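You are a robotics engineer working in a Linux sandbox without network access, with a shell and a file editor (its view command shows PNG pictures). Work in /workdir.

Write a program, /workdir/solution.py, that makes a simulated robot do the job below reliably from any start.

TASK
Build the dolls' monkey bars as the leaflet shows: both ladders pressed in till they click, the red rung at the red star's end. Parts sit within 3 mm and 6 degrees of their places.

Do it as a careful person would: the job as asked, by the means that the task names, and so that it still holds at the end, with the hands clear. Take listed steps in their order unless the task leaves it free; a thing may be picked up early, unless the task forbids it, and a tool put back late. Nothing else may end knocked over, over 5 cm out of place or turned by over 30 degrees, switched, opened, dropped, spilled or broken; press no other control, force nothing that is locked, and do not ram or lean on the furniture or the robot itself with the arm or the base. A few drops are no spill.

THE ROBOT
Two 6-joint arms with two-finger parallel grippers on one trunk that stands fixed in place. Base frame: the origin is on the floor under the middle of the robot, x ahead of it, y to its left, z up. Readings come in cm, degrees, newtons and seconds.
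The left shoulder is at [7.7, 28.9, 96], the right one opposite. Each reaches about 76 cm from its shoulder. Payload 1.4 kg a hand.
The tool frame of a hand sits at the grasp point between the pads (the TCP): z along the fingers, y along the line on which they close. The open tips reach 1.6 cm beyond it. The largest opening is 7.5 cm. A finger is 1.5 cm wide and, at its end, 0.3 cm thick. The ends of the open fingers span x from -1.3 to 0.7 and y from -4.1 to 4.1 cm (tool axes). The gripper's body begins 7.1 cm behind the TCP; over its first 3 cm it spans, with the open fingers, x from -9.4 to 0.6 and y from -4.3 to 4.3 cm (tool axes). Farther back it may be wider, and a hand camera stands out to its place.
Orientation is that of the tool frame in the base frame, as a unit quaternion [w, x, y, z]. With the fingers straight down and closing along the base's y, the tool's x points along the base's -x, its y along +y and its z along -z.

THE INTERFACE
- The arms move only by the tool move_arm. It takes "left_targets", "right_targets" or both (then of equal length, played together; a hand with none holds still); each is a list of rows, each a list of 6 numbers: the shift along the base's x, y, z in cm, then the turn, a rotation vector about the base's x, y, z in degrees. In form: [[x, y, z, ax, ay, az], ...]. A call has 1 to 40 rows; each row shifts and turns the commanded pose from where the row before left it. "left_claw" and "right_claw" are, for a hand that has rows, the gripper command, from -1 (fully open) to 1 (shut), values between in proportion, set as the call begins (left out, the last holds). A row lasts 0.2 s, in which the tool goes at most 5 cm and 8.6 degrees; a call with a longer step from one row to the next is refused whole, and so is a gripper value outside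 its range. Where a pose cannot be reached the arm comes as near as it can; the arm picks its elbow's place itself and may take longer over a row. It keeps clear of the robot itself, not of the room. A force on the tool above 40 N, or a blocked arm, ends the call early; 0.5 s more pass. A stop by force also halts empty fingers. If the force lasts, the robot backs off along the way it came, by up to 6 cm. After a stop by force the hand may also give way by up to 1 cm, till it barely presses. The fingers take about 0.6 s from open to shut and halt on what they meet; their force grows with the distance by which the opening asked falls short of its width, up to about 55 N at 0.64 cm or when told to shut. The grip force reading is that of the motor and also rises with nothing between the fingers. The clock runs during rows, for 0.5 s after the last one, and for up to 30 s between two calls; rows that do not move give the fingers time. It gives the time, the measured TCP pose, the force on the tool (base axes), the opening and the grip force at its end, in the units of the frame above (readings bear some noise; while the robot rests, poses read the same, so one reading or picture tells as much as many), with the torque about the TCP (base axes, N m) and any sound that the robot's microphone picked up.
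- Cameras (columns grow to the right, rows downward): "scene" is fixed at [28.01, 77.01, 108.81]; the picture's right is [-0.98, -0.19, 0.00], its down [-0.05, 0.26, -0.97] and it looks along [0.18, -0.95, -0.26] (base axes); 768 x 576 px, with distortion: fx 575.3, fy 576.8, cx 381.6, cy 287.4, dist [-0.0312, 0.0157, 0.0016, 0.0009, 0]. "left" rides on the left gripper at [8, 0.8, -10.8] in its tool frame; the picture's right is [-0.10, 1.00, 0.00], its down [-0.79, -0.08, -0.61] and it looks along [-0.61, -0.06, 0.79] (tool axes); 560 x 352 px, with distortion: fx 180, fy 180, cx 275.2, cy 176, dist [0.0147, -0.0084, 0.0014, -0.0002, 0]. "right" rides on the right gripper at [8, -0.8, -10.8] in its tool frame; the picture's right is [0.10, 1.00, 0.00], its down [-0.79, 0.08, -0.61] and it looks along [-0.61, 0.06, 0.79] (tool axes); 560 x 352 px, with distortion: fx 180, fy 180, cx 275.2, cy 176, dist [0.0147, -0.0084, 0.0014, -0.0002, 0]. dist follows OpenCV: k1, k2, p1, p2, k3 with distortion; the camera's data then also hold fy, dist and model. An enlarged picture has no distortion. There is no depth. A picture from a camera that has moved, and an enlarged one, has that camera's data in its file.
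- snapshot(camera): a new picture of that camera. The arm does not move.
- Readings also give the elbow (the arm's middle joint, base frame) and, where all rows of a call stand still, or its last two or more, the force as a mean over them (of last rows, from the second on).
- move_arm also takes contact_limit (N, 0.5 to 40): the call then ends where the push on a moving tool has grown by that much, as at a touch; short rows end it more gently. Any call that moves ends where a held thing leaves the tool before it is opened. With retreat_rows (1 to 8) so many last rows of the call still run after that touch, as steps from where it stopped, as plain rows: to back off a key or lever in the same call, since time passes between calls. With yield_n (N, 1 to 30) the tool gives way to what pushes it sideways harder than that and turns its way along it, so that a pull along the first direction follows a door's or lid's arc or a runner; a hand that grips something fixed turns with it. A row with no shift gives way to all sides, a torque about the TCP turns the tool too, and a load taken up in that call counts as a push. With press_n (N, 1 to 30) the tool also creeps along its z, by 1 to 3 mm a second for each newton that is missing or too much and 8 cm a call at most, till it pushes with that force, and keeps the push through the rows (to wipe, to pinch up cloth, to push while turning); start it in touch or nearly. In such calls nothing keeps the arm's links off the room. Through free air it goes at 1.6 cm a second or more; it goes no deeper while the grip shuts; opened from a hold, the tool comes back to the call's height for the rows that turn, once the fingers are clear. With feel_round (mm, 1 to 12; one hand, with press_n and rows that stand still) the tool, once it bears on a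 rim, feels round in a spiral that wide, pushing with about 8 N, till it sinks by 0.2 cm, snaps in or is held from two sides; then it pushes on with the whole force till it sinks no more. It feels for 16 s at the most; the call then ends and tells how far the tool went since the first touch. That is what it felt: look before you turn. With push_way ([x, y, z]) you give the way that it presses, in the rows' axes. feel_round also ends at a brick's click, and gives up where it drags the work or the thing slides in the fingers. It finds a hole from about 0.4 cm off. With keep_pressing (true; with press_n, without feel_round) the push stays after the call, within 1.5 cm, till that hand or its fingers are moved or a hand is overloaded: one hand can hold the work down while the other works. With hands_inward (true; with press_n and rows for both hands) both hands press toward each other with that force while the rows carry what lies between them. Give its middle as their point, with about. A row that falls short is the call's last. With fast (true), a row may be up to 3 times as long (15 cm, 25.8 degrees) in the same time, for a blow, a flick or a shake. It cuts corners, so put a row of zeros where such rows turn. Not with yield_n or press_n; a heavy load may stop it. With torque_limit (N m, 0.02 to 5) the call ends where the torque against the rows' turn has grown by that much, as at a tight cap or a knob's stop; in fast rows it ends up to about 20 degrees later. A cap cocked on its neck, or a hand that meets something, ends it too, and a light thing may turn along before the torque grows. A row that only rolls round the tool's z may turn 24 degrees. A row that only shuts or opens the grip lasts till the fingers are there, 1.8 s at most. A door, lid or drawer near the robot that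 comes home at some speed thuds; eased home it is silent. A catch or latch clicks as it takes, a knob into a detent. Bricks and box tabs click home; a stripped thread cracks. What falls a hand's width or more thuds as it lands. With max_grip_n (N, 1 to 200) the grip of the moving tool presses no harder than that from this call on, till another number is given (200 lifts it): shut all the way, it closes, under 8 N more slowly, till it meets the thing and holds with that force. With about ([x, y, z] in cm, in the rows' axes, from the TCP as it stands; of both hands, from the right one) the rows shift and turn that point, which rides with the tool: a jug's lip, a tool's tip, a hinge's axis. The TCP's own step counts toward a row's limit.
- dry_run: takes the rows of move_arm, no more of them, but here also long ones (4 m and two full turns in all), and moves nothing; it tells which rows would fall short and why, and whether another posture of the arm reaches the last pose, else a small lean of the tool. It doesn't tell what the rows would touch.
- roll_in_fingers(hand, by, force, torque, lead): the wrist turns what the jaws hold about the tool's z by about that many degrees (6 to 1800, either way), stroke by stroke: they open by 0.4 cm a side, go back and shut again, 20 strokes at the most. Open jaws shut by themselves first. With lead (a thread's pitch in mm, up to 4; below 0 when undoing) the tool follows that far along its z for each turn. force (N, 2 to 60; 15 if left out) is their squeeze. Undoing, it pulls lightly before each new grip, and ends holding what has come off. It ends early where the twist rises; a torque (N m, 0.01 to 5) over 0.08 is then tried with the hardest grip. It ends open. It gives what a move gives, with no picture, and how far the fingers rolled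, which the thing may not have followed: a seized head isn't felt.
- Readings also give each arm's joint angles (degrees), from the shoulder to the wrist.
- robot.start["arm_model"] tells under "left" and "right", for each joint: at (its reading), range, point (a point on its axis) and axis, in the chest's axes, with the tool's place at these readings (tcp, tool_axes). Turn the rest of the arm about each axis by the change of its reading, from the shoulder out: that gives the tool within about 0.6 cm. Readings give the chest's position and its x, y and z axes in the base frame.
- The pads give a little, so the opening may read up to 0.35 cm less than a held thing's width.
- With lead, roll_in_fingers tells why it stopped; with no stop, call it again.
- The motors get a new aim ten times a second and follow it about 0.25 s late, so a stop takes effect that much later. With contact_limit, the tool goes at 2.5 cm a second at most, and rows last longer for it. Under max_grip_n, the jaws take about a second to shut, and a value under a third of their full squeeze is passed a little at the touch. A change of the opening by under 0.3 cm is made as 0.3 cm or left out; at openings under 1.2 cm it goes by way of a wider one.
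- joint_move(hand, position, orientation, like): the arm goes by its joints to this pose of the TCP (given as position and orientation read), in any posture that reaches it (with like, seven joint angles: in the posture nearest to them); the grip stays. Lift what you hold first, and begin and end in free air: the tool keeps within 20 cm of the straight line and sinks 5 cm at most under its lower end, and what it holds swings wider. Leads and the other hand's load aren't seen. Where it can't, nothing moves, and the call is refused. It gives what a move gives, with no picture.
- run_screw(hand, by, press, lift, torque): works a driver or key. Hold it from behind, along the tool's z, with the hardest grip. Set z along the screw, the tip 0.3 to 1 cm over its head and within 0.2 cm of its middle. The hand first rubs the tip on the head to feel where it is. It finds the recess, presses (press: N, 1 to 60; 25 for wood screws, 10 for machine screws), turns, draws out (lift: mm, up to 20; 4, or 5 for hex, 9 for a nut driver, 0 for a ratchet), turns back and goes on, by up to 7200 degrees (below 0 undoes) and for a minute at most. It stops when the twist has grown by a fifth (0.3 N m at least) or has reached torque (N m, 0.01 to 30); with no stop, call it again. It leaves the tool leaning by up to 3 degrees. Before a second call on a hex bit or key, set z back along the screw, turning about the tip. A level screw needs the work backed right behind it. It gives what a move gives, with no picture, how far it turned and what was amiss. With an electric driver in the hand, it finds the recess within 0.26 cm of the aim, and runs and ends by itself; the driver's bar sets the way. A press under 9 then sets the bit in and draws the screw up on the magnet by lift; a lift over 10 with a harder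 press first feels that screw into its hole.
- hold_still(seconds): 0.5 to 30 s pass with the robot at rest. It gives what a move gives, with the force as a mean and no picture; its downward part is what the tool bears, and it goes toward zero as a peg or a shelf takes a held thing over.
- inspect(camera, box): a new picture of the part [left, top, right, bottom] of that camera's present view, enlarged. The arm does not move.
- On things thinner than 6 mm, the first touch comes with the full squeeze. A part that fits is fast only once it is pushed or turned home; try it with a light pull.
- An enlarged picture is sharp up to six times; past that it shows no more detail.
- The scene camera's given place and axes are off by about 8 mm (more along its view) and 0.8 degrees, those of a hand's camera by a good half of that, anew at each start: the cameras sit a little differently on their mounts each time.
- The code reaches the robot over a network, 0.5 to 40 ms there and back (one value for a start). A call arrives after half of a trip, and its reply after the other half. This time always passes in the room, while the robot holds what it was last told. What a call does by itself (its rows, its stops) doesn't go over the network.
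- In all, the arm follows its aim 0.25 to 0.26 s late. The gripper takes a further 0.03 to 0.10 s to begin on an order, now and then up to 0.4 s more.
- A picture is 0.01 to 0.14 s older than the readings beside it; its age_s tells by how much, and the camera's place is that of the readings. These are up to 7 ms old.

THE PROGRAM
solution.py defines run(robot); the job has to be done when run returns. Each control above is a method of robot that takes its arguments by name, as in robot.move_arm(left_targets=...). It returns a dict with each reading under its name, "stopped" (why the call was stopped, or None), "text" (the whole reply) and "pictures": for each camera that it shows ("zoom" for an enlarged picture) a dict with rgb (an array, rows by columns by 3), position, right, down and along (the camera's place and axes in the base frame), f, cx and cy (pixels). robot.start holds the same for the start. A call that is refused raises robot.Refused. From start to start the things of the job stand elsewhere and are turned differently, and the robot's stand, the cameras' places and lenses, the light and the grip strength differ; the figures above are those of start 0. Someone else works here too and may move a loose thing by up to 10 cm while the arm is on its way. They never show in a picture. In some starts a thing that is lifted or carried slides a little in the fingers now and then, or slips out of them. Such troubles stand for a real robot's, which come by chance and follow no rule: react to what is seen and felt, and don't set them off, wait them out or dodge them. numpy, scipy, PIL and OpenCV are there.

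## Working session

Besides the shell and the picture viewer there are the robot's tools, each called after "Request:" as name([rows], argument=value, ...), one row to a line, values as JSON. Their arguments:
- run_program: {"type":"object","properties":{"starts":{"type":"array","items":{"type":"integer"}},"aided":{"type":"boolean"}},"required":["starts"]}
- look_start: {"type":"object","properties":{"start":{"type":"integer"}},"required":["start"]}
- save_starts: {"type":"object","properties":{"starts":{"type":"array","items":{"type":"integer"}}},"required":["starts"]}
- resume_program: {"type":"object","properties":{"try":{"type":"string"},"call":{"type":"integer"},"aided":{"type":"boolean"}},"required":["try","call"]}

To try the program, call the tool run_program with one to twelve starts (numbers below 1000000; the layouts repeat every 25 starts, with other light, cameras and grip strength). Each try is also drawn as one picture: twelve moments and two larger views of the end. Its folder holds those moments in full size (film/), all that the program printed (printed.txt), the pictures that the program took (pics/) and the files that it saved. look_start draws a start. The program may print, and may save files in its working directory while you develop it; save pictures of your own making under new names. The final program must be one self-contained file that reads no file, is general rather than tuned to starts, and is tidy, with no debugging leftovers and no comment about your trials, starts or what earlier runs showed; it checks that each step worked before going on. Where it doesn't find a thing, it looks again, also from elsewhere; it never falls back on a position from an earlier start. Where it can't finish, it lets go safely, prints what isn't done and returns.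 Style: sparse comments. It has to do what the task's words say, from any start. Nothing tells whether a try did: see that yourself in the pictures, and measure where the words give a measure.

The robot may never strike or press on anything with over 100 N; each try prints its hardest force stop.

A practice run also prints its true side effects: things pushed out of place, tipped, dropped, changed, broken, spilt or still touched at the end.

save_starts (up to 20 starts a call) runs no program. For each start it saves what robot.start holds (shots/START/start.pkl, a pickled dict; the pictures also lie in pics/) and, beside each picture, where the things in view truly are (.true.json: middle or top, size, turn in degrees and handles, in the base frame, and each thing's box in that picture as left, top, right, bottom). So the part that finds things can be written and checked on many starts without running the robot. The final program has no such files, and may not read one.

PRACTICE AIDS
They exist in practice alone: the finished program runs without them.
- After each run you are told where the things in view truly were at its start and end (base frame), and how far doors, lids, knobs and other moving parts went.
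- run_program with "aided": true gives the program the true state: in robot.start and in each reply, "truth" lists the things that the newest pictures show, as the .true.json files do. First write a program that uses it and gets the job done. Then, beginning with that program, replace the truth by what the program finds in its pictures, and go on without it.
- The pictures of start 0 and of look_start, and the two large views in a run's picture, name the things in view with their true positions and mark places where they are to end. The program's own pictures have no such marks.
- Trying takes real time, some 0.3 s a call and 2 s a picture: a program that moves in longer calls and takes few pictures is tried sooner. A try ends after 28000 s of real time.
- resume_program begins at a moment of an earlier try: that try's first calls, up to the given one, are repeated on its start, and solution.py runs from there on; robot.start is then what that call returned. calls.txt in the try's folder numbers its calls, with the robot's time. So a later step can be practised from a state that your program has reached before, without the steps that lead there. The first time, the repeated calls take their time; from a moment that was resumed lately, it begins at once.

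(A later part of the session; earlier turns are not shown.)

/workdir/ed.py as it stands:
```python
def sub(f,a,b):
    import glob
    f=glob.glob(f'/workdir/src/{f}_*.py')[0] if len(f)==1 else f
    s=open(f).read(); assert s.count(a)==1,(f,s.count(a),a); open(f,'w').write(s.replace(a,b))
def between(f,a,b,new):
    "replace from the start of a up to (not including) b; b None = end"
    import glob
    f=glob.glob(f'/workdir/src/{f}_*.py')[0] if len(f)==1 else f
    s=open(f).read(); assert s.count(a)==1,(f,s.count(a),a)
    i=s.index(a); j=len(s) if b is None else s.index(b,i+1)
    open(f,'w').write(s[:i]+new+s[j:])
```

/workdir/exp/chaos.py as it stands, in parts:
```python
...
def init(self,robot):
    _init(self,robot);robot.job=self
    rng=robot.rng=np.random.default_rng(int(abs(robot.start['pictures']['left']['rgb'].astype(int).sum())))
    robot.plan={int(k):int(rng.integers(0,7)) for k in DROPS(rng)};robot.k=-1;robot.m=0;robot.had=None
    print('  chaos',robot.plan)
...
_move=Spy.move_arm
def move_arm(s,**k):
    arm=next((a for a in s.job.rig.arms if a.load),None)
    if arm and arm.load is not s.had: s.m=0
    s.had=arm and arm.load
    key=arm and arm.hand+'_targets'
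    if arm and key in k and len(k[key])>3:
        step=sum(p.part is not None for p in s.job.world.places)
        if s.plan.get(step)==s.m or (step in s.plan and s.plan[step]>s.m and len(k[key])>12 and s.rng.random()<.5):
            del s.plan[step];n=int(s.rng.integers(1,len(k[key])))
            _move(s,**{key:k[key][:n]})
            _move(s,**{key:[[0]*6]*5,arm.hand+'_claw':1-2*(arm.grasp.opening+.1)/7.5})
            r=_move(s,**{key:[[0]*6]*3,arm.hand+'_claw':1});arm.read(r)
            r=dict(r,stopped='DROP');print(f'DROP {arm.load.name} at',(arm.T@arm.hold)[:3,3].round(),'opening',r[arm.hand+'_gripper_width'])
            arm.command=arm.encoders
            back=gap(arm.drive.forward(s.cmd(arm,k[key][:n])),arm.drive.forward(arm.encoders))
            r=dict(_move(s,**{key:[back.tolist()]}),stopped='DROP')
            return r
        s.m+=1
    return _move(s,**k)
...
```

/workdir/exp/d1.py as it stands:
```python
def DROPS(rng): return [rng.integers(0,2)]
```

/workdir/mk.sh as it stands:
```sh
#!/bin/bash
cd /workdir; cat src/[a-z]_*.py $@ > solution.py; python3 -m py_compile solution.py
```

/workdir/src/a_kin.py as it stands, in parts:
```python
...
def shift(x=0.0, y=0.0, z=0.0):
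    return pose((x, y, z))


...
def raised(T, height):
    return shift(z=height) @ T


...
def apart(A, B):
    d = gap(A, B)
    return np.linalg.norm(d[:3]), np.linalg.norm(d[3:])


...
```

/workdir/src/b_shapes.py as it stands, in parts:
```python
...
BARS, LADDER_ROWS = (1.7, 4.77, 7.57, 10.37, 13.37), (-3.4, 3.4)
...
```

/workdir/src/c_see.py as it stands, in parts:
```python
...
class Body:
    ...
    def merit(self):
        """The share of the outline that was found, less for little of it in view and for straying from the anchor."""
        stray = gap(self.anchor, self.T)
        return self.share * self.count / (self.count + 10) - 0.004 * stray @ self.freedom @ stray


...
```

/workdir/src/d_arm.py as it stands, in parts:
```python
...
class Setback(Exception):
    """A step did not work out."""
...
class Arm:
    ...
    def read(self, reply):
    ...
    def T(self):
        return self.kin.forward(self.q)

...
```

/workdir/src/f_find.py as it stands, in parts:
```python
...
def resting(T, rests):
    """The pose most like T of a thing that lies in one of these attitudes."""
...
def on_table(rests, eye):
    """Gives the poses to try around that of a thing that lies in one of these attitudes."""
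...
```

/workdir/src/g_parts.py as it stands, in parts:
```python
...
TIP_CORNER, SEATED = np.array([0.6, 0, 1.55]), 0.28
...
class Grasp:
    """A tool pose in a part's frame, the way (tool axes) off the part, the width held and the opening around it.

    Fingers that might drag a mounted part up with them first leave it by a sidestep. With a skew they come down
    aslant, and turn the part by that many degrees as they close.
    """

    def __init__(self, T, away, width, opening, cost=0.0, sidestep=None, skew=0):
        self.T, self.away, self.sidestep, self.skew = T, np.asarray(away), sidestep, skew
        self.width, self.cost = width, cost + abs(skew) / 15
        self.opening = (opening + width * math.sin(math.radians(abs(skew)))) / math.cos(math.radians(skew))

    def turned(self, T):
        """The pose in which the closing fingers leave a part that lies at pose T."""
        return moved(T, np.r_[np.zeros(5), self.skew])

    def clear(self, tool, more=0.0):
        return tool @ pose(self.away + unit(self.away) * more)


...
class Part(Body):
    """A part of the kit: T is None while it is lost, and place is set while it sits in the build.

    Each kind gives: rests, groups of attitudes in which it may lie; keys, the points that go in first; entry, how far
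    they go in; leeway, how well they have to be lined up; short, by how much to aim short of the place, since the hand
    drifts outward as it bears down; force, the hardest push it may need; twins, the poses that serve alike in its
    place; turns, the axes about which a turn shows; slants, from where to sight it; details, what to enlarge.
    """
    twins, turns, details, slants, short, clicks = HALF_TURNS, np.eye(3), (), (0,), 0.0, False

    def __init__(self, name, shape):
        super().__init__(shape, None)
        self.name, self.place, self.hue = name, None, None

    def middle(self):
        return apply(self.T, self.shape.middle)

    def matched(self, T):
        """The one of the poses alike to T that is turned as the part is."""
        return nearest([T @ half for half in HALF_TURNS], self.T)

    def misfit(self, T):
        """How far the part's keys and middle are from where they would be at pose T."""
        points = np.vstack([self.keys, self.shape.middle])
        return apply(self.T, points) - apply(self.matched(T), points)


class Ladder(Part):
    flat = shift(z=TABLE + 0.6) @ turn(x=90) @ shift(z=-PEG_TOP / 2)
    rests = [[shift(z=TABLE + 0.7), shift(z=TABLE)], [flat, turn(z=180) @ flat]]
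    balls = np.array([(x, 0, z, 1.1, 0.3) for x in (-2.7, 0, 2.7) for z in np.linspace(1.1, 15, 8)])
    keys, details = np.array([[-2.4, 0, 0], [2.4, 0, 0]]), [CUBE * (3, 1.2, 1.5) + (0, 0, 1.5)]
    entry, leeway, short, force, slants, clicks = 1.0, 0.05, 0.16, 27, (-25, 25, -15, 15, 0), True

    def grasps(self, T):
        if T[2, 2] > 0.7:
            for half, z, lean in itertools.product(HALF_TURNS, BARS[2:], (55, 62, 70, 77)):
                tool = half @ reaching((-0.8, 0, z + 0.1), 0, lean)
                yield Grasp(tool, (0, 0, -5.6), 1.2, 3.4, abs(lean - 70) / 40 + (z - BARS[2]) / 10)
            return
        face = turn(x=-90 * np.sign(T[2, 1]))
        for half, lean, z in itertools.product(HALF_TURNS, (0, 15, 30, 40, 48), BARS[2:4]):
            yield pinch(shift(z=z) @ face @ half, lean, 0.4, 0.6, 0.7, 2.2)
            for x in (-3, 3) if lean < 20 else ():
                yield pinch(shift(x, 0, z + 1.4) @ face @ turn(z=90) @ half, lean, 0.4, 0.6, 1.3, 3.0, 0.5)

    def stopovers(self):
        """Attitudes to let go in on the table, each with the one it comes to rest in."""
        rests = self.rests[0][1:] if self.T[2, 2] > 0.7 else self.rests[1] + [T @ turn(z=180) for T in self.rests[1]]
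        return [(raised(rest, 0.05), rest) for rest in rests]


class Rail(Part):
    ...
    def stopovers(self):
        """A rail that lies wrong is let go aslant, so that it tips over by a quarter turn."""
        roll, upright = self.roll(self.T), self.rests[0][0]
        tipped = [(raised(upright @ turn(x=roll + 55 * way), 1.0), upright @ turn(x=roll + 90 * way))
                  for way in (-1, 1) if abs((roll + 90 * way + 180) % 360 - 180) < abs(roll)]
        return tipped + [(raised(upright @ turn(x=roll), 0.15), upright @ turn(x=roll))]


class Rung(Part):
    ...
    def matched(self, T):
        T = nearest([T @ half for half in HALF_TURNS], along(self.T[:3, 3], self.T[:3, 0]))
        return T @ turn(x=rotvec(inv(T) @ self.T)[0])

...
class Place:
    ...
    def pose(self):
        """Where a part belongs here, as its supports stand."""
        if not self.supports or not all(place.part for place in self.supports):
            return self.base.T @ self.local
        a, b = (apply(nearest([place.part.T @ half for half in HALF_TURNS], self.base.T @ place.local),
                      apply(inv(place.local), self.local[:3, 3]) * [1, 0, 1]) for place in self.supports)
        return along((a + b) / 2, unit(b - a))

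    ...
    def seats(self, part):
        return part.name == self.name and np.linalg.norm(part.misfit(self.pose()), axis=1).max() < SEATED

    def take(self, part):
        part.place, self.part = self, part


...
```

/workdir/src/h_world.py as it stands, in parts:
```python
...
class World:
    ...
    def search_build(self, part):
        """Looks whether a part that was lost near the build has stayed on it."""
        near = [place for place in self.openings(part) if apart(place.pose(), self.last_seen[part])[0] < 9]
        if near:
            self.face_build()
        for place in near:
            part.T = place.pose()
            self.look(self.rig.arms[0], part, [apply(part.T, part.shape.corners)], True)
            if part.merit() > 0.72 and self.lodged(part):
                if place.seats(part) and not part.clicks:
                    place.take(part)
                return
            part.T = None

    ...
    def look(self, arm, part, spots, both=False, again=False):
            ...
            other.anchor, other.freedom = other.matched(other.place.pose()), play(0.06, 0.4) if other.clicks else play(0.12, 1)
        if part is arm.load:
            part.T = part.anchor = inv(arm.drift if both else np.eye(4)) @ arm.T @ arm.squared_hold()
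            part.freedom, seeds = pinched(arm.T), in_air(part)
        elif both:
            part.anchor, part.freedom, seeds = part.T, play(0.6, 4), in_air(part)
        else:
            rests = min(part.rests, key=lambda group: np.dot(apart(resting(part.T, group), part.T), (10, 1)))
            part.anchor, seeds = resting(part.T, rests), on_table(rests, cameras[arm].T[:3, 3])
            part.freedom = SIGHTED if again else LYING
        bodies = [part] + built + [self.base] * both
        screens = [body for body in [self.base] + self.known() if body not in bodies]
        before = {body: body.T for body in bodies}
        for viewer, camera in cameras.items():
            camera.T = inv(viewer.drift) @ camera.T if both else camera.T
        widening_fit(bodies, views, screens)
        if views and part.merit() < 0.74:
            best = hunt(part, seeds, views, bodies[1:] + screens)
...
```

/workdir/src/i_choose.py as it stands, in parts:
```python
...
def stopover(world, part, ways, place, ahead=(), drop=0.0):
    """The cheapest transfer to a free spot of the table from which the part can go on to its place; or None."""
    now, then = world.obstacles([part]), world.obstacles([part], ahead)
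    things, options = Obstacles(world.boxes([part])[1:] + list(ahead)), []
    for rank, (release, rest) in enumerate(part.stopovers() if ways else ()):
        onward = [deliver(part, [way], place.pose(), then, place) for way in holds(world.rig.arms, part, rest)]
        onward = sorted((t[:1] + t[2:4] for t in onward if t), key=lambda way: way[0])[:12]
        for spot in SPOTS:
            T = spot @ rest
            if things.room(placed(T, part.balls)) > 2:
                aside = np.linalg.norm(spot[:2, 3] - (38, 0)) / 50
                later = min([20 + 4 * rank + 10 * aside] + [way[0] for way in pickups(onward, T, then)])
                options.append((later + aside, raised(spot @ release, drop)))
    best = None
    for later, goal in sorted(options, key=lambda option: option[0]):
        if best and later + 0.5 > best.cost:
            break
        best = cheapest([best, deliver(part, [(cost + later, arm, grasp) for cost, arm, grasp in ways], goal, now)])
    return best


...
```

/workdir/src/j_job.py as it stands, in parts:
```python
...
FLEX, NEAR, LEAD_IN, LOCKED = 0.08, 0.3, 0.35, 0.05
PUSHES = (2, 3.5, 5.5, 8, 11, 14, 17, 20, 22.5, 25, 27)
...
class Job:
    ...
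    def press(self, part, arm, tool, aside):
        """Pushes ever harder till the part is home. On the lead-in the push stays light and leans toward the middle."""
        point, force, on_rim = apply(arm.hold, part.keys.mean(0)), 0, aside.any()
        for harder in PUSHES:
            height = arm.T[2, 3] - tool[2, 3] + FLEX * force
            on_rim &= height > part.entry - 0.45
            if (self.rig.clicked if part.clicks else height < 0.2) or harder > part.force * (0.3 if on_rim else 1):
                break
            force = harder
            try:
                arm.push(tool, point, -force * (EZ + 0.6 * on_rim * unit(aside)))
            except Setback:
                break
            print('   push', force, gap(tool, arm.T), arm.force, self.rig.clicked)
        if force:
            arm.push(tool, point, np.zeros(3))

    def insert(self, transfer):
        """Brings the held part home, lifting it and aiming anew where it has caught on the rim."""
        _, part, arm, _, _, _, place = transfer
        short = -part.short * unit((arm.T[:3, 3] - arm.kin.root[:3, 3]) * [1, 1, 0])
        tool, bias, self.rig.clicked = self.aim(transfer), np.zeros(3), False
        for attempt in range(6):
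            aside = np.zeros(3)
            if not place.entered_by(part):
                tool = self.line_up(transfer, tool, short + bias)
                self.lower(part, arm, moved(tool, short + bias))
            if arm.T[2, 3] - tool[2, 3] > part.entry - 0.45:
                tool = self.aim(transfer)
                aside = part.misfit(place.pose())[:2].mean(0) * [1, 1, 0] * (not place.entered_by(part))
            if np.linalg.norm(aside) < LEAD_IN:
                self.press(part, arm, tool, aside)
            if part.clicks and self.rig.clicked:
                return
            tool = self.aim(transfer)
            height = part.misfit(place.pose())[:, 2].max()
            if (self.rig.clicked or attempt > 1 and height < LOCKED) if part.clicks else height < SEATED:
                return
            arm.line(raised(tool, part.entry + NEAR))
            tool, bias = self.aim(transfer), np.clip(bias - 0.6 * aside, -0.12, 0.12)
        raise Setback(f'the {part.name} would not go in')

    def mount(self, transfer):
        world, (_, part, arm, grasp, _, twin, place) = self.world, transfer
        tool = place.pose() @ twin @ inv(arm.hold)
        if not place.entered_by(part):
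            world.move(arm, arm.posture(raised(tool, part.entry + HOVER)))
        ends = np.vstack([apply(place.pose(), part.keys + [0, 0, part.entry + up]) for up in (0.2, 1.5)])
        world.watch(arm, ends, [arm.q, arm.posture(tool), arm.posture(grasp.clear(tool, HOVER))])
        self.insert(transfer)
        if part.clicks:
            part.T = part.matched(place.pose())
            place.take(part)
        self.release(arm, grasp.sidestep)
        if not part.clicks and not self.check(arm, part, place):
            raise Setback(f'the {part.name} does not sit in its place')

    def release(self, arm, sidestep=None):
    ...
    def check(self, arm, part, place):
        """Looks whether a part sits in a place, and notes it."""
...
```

Request:
run_program(starts=[53,55,56,57,58,59])

```text
start 53: the program ran to its end; ended at 593 s after 472 calls; force stops 0; side effects: none; picture: runs/028_start53/film.png
truly, at the start (base frame, cm): notched rail middle [37.7, 21.5, 74.9], turned 9.0 degrees; notched rail middle [64.8, -8.6, 74.9], turned -89.0 degrees; red rung middle [48.1, -33.9, 75.6], turned -103.0 degrees; orange rung middle [50.9, -21.2, 75.6], turned -103.0 degrees; yellow rung middle [47.1, -38.4, 75.6], turned -103.0 degrees; green rung middle [50.0, -25.5, 75.6], turned -103.0 degrees; blue rung middle [49.0, -29.8, 75.6], turned -103.0 degrees; end ladder middle [54.9, 29.5, 82.6], turned -60.0 degrees; end ladder middle [58.3, 23.6, 82.6], turned -60.0 degrees; ladder holder middle [56.6, 26.6, 74.9], turned -60.0 degrees; rung holder middle [49.0, -29.7, 75.0], turned -103.0 degrees
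truly, at the end (base frame, cm): notched rail middle [37.4, 22.1, 74.9], turned 10.0 degrees; notched rail middle [38.9, 0.6, 74.9], turned -104.0 degrees; red rung middle [48.1, -33.9, 75.6], turned -103.0 degrees; orange rung middle [50.9, -21.2, 75.6], turned -103.0 degrees; yellow rung middle [47.1, -38.4, 75.6], turned -103.0 degrees; green rung middle [50.0, -25.5, 75.6], turned -103.0 degrees; blue rung middle [49.0, -29.8, 75.6], turned -103.0 degrees; end ladder middle [43.4, 18.2, 75.8], turned -80.0 degrees; end ladder middle [56.8, -10.2, 83.2], turned -90.0 degrees; rung holder middle [49.0, -29.7, 75.0], turned -103.0 degrees; tower roof middle [50.3, 53.5, 76.9], turned -93.0 degrees; ladder holder middle [56.3, 26.7, 74.9], turned -59.0 degrees; tower post middle [62.0, 50.0, 79.2], turned -90.0 degrees
DROP ladder at [56. 11. 79.] opening 0.0
ladder: DROP
ladder: the ladder could not be lined up
ladder: the ladder is no longer where it was
ladder: the ladder is no longer where it was
ladder: the ladder is no longer where it was
ladder: the ladder is no longer where it was
ladder: the ladder is no longer where it was
Not done: ladder, rail, rail, red rung, orange rung, yellow rung, green rung, blue rung
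time 492

start 55: the program ran to its end; ended at 508 s after 515 calls; force stops 0; side effects: none; picture: runs/028_start55/film.png
truly, at the start (base frame, cm): notched rail middle [44.1, 14.6, 74.9], turned 93.0 degrees; notched rail middle [38.8, -4.1, 74.9], turned -174.0 degrees; red rung middle [48.1, -23.0, 75.6], turned -68.0 degrees; orange rung middle [43.1, -11.0, 75.6], turned -68.0 degrees; yellow rung middle [49.8, -27.2, 75.6], turned -68.0 degrees; green rung middle [44.8, -15.0, 75.6], turned -68.0 degrees; blue rung middle [46.5, -19.1, 75.6], turned -68.0 degrees; end ladder middle [55.0, 31.3, 82.6], turned -91.0 degrees; end ladder middle [54.9, 24.5, 82.6], turned -91.0 degrees; rung holder middle [46.4, -19.0, 75.0], turned -68.0 degrees; tower roof middle [50.3, 53.5, 76.9], turned -93.0 degrees; ladder holder middle [55.0, 27.9, 74.9], turned -91.0 degrees; tower post middle [62.0, 50.0, 79.2], turned -90.0 degrees; tower post middle [62.0, 56.0, 79.2], turned -90.0 degrees; tower post middle [67.6, 50.0, 79.2], turned -90.0 degrees; post holder middle [64.8, 53.0, 74.8], turned -90.0 degrees
truly, at the end (base frame, cm): notched rail middle [59.8, 0.0, 90.1], turned 90.0 degrees; notched rail middle [53.9, 0.0, 90.1], turned 90.0 degrees; red rung middle [56.9, 6.8, 90.4], turned -90.0 degrees; orange rung middle [56.8, 3.4, 90.4], turned -90.0 degrees; yellow rung middle [56.9, 0.0, 90.4], turned -90.0 degrees; green rung middle [56.8, -3.4, 90.4], turned -90.0 degrees; blue rung middle [56.9, -6.8, 90.4], turned -90.0 degrees; end ladder middle [56.8, 10.2, 83.2], turned -90.0 degrees; end ladder middle [56.8, -10.2, 83.2], turned -90.0 degrees; rung holder middle [46.5, -19.2, 75.0], turned -67.0 degrees; tower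 roof middle [50.3, 53.5, 76.9], turned -93.0 degrees; ladder holder middle [54.6, 27.9, 74.9], turned -92.0 degrees; tower post middle [62.0, 50.0, 79.2], turned -90.0 degrees
DROP ladder at [ 56. -12.  77.] opening 1.09
ladder: DROP
Done.
time 447

start 56: the program ran to its end; ended at 612 s after 575 calls; force stops 0; side effects: none; picture: runs/028_start56/film.png
truly, at the start (base frame, cm): notched rail middle [68.2, 28.2, 74.9], turned -116.0 degrees; notched rail middle [28.7, 10.0, 74.9], turned 85.0 degrees; red rung middle [43.7, -22.0, 75.6], turned -85.0 degrees; orange rung middle [42.6, -9.0, 75.6], turned -85.0 degrees; yellow rung middle [44.1, -26.6, 75.6], turned -85.0 degrees; green rung middle [43.0, -13.4, 75.6], turned -85.0 degrees; blue rung middle [43.4, -17.8, 75.6], turned -85.0 degrees; end ladder middle [47.0, 26.7, 82.6], turned -79.0 degrees; end ladder middle [48.4, 20.0, 82.6], turned -79.0 degrees; ladder holder middle [47.7, 23.3, 74.9], turned -79.0 degrees; rung holder middle [43.4, -17.7, 75.0], turned -85.0 degrees
truly, at the end (base frame, cm): notched rail middle [59.8, 0.1, 90.1], turned -90.0 degrees; notched rail middle [53.8, 0.0, 90.1], turned 90.0 degrees; red rung middle [56.9, 6.9, 90.4], turned -90.0 degrees; orange rung middle [56.9, 3.5, 90.4], turned -90.0 degrees; yellow rung middle [56.8, 0.1, 90.4], turned -90.0 degrees; green rung middle [56.9, -3.4, 90.4], turned -90.0 degrees; blue rung middle [56.9, -6.7, 90.4], turned -90.0 degrees; end ladder middle [56.8, 10.2, 83.2], turned -90.0 degrees; end ladder middle [56.8, -10.2, 83.2], turned -90.0 degrees; rung holder middle [43.4, -17.6, 75.0], turned -85.0 degrees; ladder holder middle [47.4, 22.8, 74.9], turned -79.0 degrees; tower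 roof middle [50.3, 53.5, 76.9], turned -93.0 degrees; tower post middle [62.0, 50.0, 79.2], turned -90.0 degrees
DROP ladder at [55. 10. 77.] opening 1.09
ladder: DROP
Done.
time 539

start 57: the program ran to its end; ended at 580 s after 569 calls; force stops 0; side effects: none; picture: runs/028_start57/film.png
truly, at the start (base frame, cm): notched rail middle [40.1, 6.7, 74.9], turned 155.0 degrees; notched rail middle [64.6, -10.9, 74.9], turned 80.0 degrees; red rung middle [50.3, -36.1, 75.6], turned -92.0 degrees; orange rung middle [50.8, -23.0, 75.6], turned -92.0 degrees; yellow rung middle [50.2, -40.6, 75.6], turned -92.0 degrees; green rung middle [50.7, -27.4, 75.6], turned -92.0 degrees; blue rung middle [50.5, -31.8, 75.6], turned -92.0 degrees; end ladder middle [61.9, 26.7, 82.6], turned -103.0 degrees; end ladder middle [60.4, 20.1, 82.6], turned -103.0 degrees; rung holder middle [50.5, -31.7, 75.0], turned -92.0 degrees
truly, at the end (base frame, cm): notched rail middle [59.8, 0.0, 90.1], turned 90.0 degrees; notched rail middle [53.8, 0.0, 90.1], turned 90.0 degrees; red rung middle [56.9, 6.9, 90.4], turned -90.0 degrees; orange rung middle [56.9, 3.4, 90.4], turned -90.0 degrees; yellow rung middle [56.9, 0.1, 90.4], turned -90.0 degrees; green rung middle [56.9, -3.4, 90.4], turned -90.0 degrees; blue rung middle [56.8, -6.8, 90.4], turned -90.0 degrees; end ladder middle [56.8, -10.2, 83.2], turned -90.0 degrees; end ladder middle [56.8, 10.2, 83.2], turned -90.0 degrees; rung holder middle [50.5, -32.1, 75.0], turned -92.0 degrees; tower roof middle [50.3, 53.5, 76.9], turned -93.0 degrees; tower post middle [62.0, 50.0, 79.2], turned -90.0 degrees
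DROP rail at [ 65. -11.  76.] opening 0.0
ladder: DROP
Done.
time 509

start 58: the program ran to its end; ended at 572 s after 598 calls; force stops 0; side effects: none; picture: runs/028_start58/film.png
truly, at the start (base frame, cm): notched rail middle [30.4, -1.7, 74.9], turned 88.0 degrees; notched rail middle [44.0, 4.7, 74.9], turned 119.0 degrees; red rung middle [52.7, -40.5, 75.6], turned -89.0 degrees; orange rung middle [52.4, -27.5, 75.6], turned -89.0 degrees; yellow rung middle [52.8, -45.1, 75.6], turned -89.0 degrees; green rung middle [52.5, -31.9, 75.6], turned -89.0 degrees; blue rung middle [52.6, -36.3, 75.6], turned -89.0 degrees; end ladder middle [57.1, 26.5, 82.6], turned -118.0 degrees; end ladder middle [53.9, 20.5, 82.6], turned -118.0 degrees; ladder holder middle [55.5, 23.5, 74.9], turned -118.0 degrees; rung holder middle [52.6, -36.2, 75.0], turned -89.0 degrees
truly, at the end (base frame, cm): notched rail middle [53.9, -5.1, 90.1], turned 90.0 degrees; notched rail middle [59.8, -5.1, 90.1], turned 90.0 degrees; red rung middle [56.9, 1.7, 90.4], turned -90.0 degrees; orange rung middle [57.0, -1.7, 90.4], turned -90.0 degrees; yellow rung middle [57.0, -5.1, 90.4], turned -90.0 degrees; green rung middle [56.8, -8.4, 90.4], turned -90.0 degrees; blue rung middle [56.9, -11.9, 90.4], turned -90.0 degrees; end ladder middle [56.8, -15.2, 83.2], turned -90.0 degrees; end ladder middle [56.8, 5.2, 83.2], turned -90.0 degrees; tower roof middle [50.3, 48.5, 76.9], turned -93.0 degrees; rung holder middle [52.6, -36.4, 75.0], turned -89.0 degrees; ladder holder middle [55.3, 23.5, 74.9], turned -118.0 degrees; tower post middle [62.0, 45.0, 79.2], turned -90.0 degrees; tower post middle [62.0, 51.0, 79.2], turned -90.0 degrees
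DROP ladder at [56.  5. 73.] opening 1.08
Done.
time 542

start 59: the program ran to its end; ended at 558 s after 594 calls; force stops 0; side effects: none; picture: runs/028_start59/film.png
truly, at the start (base frame, cm): notched rail middle [38.0, 8.8, 74.9], turned 169.0 degrees; notched rail middle [42.6, -7.7, 74.9], turned 111.0 degrees; red rung middle [51.3, -37.8, 75.6], turned -99.0 degrees; orange rung middle [53.4, -24.9, 75.6], turned -99.0 degrees; yellow rung middle [50.5, -42.2, 75.6], turned -99.0 degrees; green rung middle [52.7, -29.2, 75.6], turned -99.0 degrees; blue rung middle [52.0, -33.6, 75.6], turned -99.0 degrees; end ladder middle [60.4, 26.8, 82.6], turned -118.0 degrees; end ladder middle [57.2, 20.8, 82.6], turned -118.0 degrees; rung holder middle [52.0, -33.5, 75.0], turned -99.0 degrees; ladder holder middle [58.8, 23.8, 74.9], turned -118.0 degrees
truly, at the end (base frame, cm): notched rail middle [59.9, 0.0, 90.1], turned 90.0 degrees; notched rail middle [53.8, 0.1, 90.1], turned 90.0 degrees; red rung middle [56.9, 6.8, 90.4], turned -91.0 degrees; orange rung middle [56.8, 3.5, 90.4], turned -91.0 degrees; yellow rung middle [56.9, 0.1, 90.4], turned -91.0 degrees; green rung middle [56.9, -3.4, 90.4], turned -91.0 degrees; blue rung middle [56.9, -6.7, 90.4], turned -91.0 degrees; end ladder middle [56.8, -10.2, 83.2], turned -90.0 degrees; end ladder middle [56.8, 10.2, 83.2], turned -90.0 degrees; rung holder middle [52.0, -33.8, 75.0], turned -99.0 degrees; tower roof middle [50.3, 53.5, 76.9], turned -93.0 degrees; ladder holder middle [58.4, 23.8, 74.9], turned -118.0 degrees; tower post middle [62.0, 50.0, 79.2], turned -90.0 degrees
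DROP ladder at [57. 20. 77.] opening 1.1
ladder: DROP
Done.
time 507
```

```bash
cd /workdir; grep -A62 "^DROP" runs/028_start53/log.txt | grep -v "settle" | cut -c1-175
```

```text
DROP ladder at [56. 11. 79.] opening 0.0
ladder: DROP
   try purple [56.11 10.58 74.7 ] 0.02 -> [56.88 11.66 74.03] 1 0 1 0.03 9 0.02
   try purple [ 59.1 -11.8  74.7] 0.17 -> [ 59.38 -11.54  74.72] 140 0 2 0.21 53 0.17
   try purple [60.21 18.19 74.6 ] 0.85 -> [60.1  18.23 74.83] 129 90 2 0.92 522 0.85
  search 9 purple 10 [60.1  18.23 74.83]
== t240 c211 ladder left cost 7.5 [0.74 1.08 7.57] lean 43 w 0.7 spin 0 from [66.25 23.26 74.79] ('stopover', array([ 32.38, -23.62,  74.65]), -45)
  17 sight ladder s0.99/403 d [ 0.25  0.19  0.13  0.15 -0.74 -0.17] cams 0.99/403/0.3
  18 sight ladder s0.72/353 d [-0.01  0.02  0.04 -0.13 -0.18  0.02] cams 0.88/353/0.3
  19 sight ladder s0.55/239 d [ 0.33 -0.1  -0.13 -0.71 -0.35 -0.18] cams 0.75/239/0.2
   reach [ 0.09  0.17 -0.12]
   closed 0.59 [ 0.11 -0.09  0.01 -0.55 -0.16 -0.05]
  20 lifted ladder s0.92/283 d [ 0.07  0.05 -0.41  0.    0.12 -0.15] cams 0.92/283/0.1
  21 set down ladder s0.91/341 d [] cams 0.91/341/0.1
   try purple [ 32.26 -23.56  74.6 ] 0.94 -> [ 32.39 -23.46  74.56] 135 90 1 0.97 436 0.94
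  search 10 purple 10 [ 32.39 -23.46  74.56]
== t289 c245 ladder right cost 4.2 [ 0.74  1.08 10.37] lean 48 w 0.7 spin 0 from [ 38.03 -17.85  74.53] 
  22 sight ladder s0.97/375 d [-0.34 -0.06  0.08 -0.25 -0.21 -0.24] cams 0.97/375/0.0
  23 sight ladder s0.92/315 d [-0.04  0.   -0.03 -0.1   0.23 -0.07] cams 0.92/315/0.0
  24 sight ladder s0.85/172 d [-0.01 -0.03 -0.01 -0.06 -0.14  0.17] cams 0.85/172/0.0
   reach [-0.01 -0.13 -0.04]
   closed 0.59 [-0.09 -0.07  0.   -0.02 -0.06 -0.09]
  25 lifted ladder s0.95/278 d [ 0.02 -0.1  -0.    0.04 -0.27  0.13] cams 0.95/278/0.0
  26 aim ladder s0.89/676 d [ 0.03  0.   -0.    0.03  0.46  0.02] off [-0.35 -0.02  3.01 -0.35 -0.11  3.09] cams 0.92/806/0.1 0.85/728/0.1
  27 aim ladder s0.90/878 d [ 0.01  0.    0.   -0.01  0.15  0.  ] off [-0.22 -0.33  1.69 -0.22 -0.32  1.76] cams 0.91/777/0.1 0.85/782/0.1
  28 aim ladder s0.87/905 d [ 0.    0.   -0.01  0.09 -0.    0.04] off [-0.07 -0.04  1.24 -0.07 -0.04  1.23] cams 0.89/746/0.1 0.92/787/0.1
   down 0.5 [ 0.03 -0.03  0.73  0.31 -0.4  -0.15] [-1.1 -0.8  2.3]
   down 0.0 [ 0.    0.05  0.17  0.25 -0.34 -0.07] [-0.7 -0.8  1.5]
   push 2 [-0.14 -0.07 -0.05  0.1  -0.32 -0.08] [-2.1 -0.6  4.6] False
   push 3.5 [-0.18 -0.09 -0.15  0.15 -0.47 -0.06] [ 1.3 -0.2  4.7] False
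   push 5.5 [-0.19 -0.1  -0.25 -0.04 -0.54 -0.07] [1.  0.  4.9] False
   push 8 [-0.31 -0.11 -0.41 -0.06 -0.93  0.13] [-0.7  0.1  8.6] False
   push 11 [-0.31 -0.3  -0.68 -0.13 -1.19  0.05] [1.2 1.6 9.9] False
   push 14 [-0.49 -0.25 -0.95 -0.11 -1.19  0.03] [ 1.9  1.8 10.9] False
   push 17 [-0.65 -0.32 -1.22 -0.04 -1.17  0.12] [ 1.2  1.6 14.4] False
   push 20 [-0.68 -0.35 -1.37 -0.04 -1.09  0.05] [ 4.1  3.3 16.5] False
   !! 293 ['stopped in row 5 (right hand): the arm was blocked; the commanded pose is now the measured one']
  29 aim ladder s0.88/820 d [-0.12  0.   -0.14  0.87  0.92 -0.64] off [0.17 0.22 1.03 0.18 0.02 0.91] cams 0.90/743/0.2 0.90/693/0.1
  30 aim ladder s0.89/869 d [ 0.05 -0.    0.08 -0.52 -0.02  0.23] off [0.19 0.23 1.04 0.19 0.15 1.05] cams 0.92/849/0.2 0.88/643/0.1
  31 aim ladder s0.91/832 d [ 0.1   0.01  0.13 -0.61  0.16  0.58] off [-0.04 -0.    0.73 -0.04  0.04  0.77] cams 0.87/698/0.1 0.93/753/0.1
  32 aim ladder s0.90/822 d [ 0.06 -0.    0.08 -0.38  0.1   0.33] off [-0.05 -0.01  0.74 -0.05 -0.02  0.74] cams 0.93/682/0.1 0.92/756/0.1
  33 aim ladder s0.90/814 d [ 0.09  0.01  0.13 -0.66  0.19  0.51] off [-0.05 -0.01  0.79 -0.05 -0.01  0.77] cams 0.93/683/0.1 0.91/750/0.1
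  34 aim ladder s0.90/810 d [ 0.09  0.01  0.08 -0.44  0.13  0.48] off [-0.05 -0.02  0.79 -0.05 -0.02  0.84] cams 0.93/688/0.1 0.92/749/0.1
  35 aim ladder s0.90/798 d [ 0.    0.   -0.01  0.06 -0.07  0.03] off [-0.05 -0.02  0.87 -0.05 -0.02  0.9 ] cams 0.93/684/0.1 0.91/736/0.1
ladder: the ladder could not be lined up
== t398 c360 ladder right cost 1.5 [ 0.8   1.18 10.38] lean 85 w 0.7 spin 0 from [55.66  9.43 84.5 ] ('stopover', array([49.  , 18.  , 74.05]), 30)
  36 set down ladder s0.08/28 d [] cams 0.08/28/0.1
   try purple [49.23 18.04 74.  ] 0.04 -> [48.75 17.98 74.82] -149 0 2 0.05 24 0.04
   try purple [ 62.4 -14.5  74.7] -0.0 -> [ 63.2  -15.21  74.  ] 140 0 1 0.0 0 -0.0
   try purple [39.54 23.51 74.6 ] 0.84 -> [48.4  11.07 74.66] -140 83 2 0.96 791 0.84
  search 11 purple 10 [48.4  11.07 74.66]
== t424 c381 ladder right cost 2.6 [ 0.74  1.08 10.37] lean 52 w 0.7 spin 0 from [43.25 17.06 75.6 ] 
  37 sight ladder s0.66/169 d [-0.84 -0.14  0.14 -1.96  0.57 -5.14] cams 0.76/169/0.1
  38 sight ladder s0.22/54 d [0. 0. 0. 0. 0. 0.] cams 0.22/54/0.3
ladder: the ladder is no longer where it was
   try purple [47.56 10.93 74.6 ] 0.85 -> [47.76 11.39 74.65] -141 83 2 0.97 783 0.85
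```

```bash
cd /workdir; cat > /tmp/e6.py <<'E'
from ed import *
sub('g','''    aslant, and turn the part by that many degrees as they close.
    """

    def __init__(self, T, away, width, opening, cost=0.0, sidestep=None, skew=0):
        self.T, self.away, self.sidestep, self.skew = T, np.asarray(away), sidestep, skew
''','''    aslant, and turn the part by that many degrees as they close. Only a firm grasp may press a part in.
    """

    def __init__(self, T, away, width, opening, cost=0.0, sidestep=None, skew=0, firm=False):
        self.T, self.away, self.sidestep, self.skew, self.firm = T, np.asarray(away), sidestep, skew, firm
''')
sub('g','(z - BARS[2]) / 10)','(z - BARS[2]) / 10, firm=True)')
sub('g','''    def stopovers(self):
        """Attitudes to let go in on the table, each with the one it comes to rest in."""
        rests = self.rests[0][1:] if self.T[2, 2] > 0.7 else''','''    def stopovers(self, grasp):
        """Attitudes to let go in on the table, each with the one it comes to rest in."""
        rests = self.rests[0][1:] if grasp.firm else''')
sub('g','''    def stopovers(self):
        """A rail''','''    def stopovers(self, grasp):
        """A rail''')
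sub('g','''    def stopovers(self):
        return [(raised(self.rests[0][1], 0.1)''','''    def stopovers(self, grasp):
        return [(raised(self.rests[0][1], 0.1)''')
sub('i','part.stopovers() if ways','part.stopovers(ways[0][2]) if ways')
sub('g','''    entry, leeway, short, force, slants, clicks = 1.0, 0.05, 0.16, 27, (-25''','''    entry, leeway, short, force, slants, clicks = 1.0, 0.05, 0.16, 6, (-25''')
sub('g','force, the hardest push it may need;','force, the push that lets it slide in;')
sub('g','''        return part.name == self.name and np.linalg.norm(part.misfit(self.pose()), axis=1).max() < SEATED
''','''        """Whether a look shows the part to be home; of one that clicks, a look cannot tell."""
        off = np.linalg.norm(part.misfit(self.pose()), axis=1).max()
        return part.name == self.name and not part.clicks and off < SEATED
''')
sub('h','if place.seats(part) and not part.clicks:','if place.seats(part):')
sub('j','''            if (self.rig.clicked if part.clicks else height < 0.2) or harder > part.force * (0.3 if on_rim else 1):
                break
''','''            most = (8 if on_rim else PUSHES[-1]) if arm.grasp.firm else part.force * (not on_rim)
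            if (self.rig.clicked if part.clicks else height < 0.2) or harder > most:
                break
''')
sub('j','''height < LOCKED) if part.clicks else height < SEATED:''','''height < LOCKED) if arm.grasp.firm else height < SEATED:''')
sub('j','''        if part.clicks:
            part.T = part.matched(place.pose())
            place.take(part)
        self.release(arm, grasp.sidestep)
        if not part.clicks and not self.check(arm, part, place):
            raise Setback(f'the {part.name} does not sit in its place')''','''        if part.clicks and (grasp.firm or self.rig.clicked):
            part.T = part.matched(place.pose())
            place.take(part)
        self.release(arm, grasp.sidestep)
        if not place.part and not self.check(arm, part, place):
            raise Setback(f'the {part.name} is not home yet')''')
sub('h','''            part.anchor, seeds = resting(part.T, rests), on_table(rests, cameras[arm].T[:3, 3])
''','''            level, seeds = resting(part.T, rests), on_table(rests, cameras[arm].T[:3, 3])
            part.anchor = level if apart(level, part.T)[1] < 4 else part.T
''')
sub('c','- 0.004 * stray @ self.freedom @ stray','- min(0.004 * stray @ self.freedom @ stray, 0.15)')
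sub('exp/chaos.py','''            r=_move(s,**{key:[[0]*6]*3,arm.hand+'_claw':1});arm.read(r)
''','''            if arm.load.clicks:
                _move(s,**{key:[[0]*6]*2,arm.hand+'_claw':-1});d=[*map(float,-arm.T[:3,2]*2.5),0,0,0];_move(s,**{key:[d]*3});k[key][n:n]=[d]*3;n+=3
            r=_move(s,**{key:[[0]*6]*3,arm.hand+'_claw':1});arm.read(r)
''')
sub('exp/chaos.py',"r=dict(r,stopped='DROP');print","arm.hold=shift(z=7.5*arm.load.clicks)@arm.hold;print")
sub('exp/chaos.py',"rng.integers(0,7)","rng.integers(0,4)")
E
PYTHONPATH=. python3 /tmp/e6.py; grep -n "part.force\|on_rim" src/j_job.py; ./mk.sh exp/dev.py exp/chaos.py exp/d1.py
```

```text
176:        point, force, on_rim = apply(arm.hold, part.keys.mean(0)), 0, aside.any()
179:            on_rim &= height > part.entry - 0.45
180:            most = (8 if on_rim else PUSHES[-1]) if arm.grasp.firm else part.force * (not on_rim)
185:                arm.push(tool, point, -force * (EZ + 0.6 * on_rim * unit(aside)))
```

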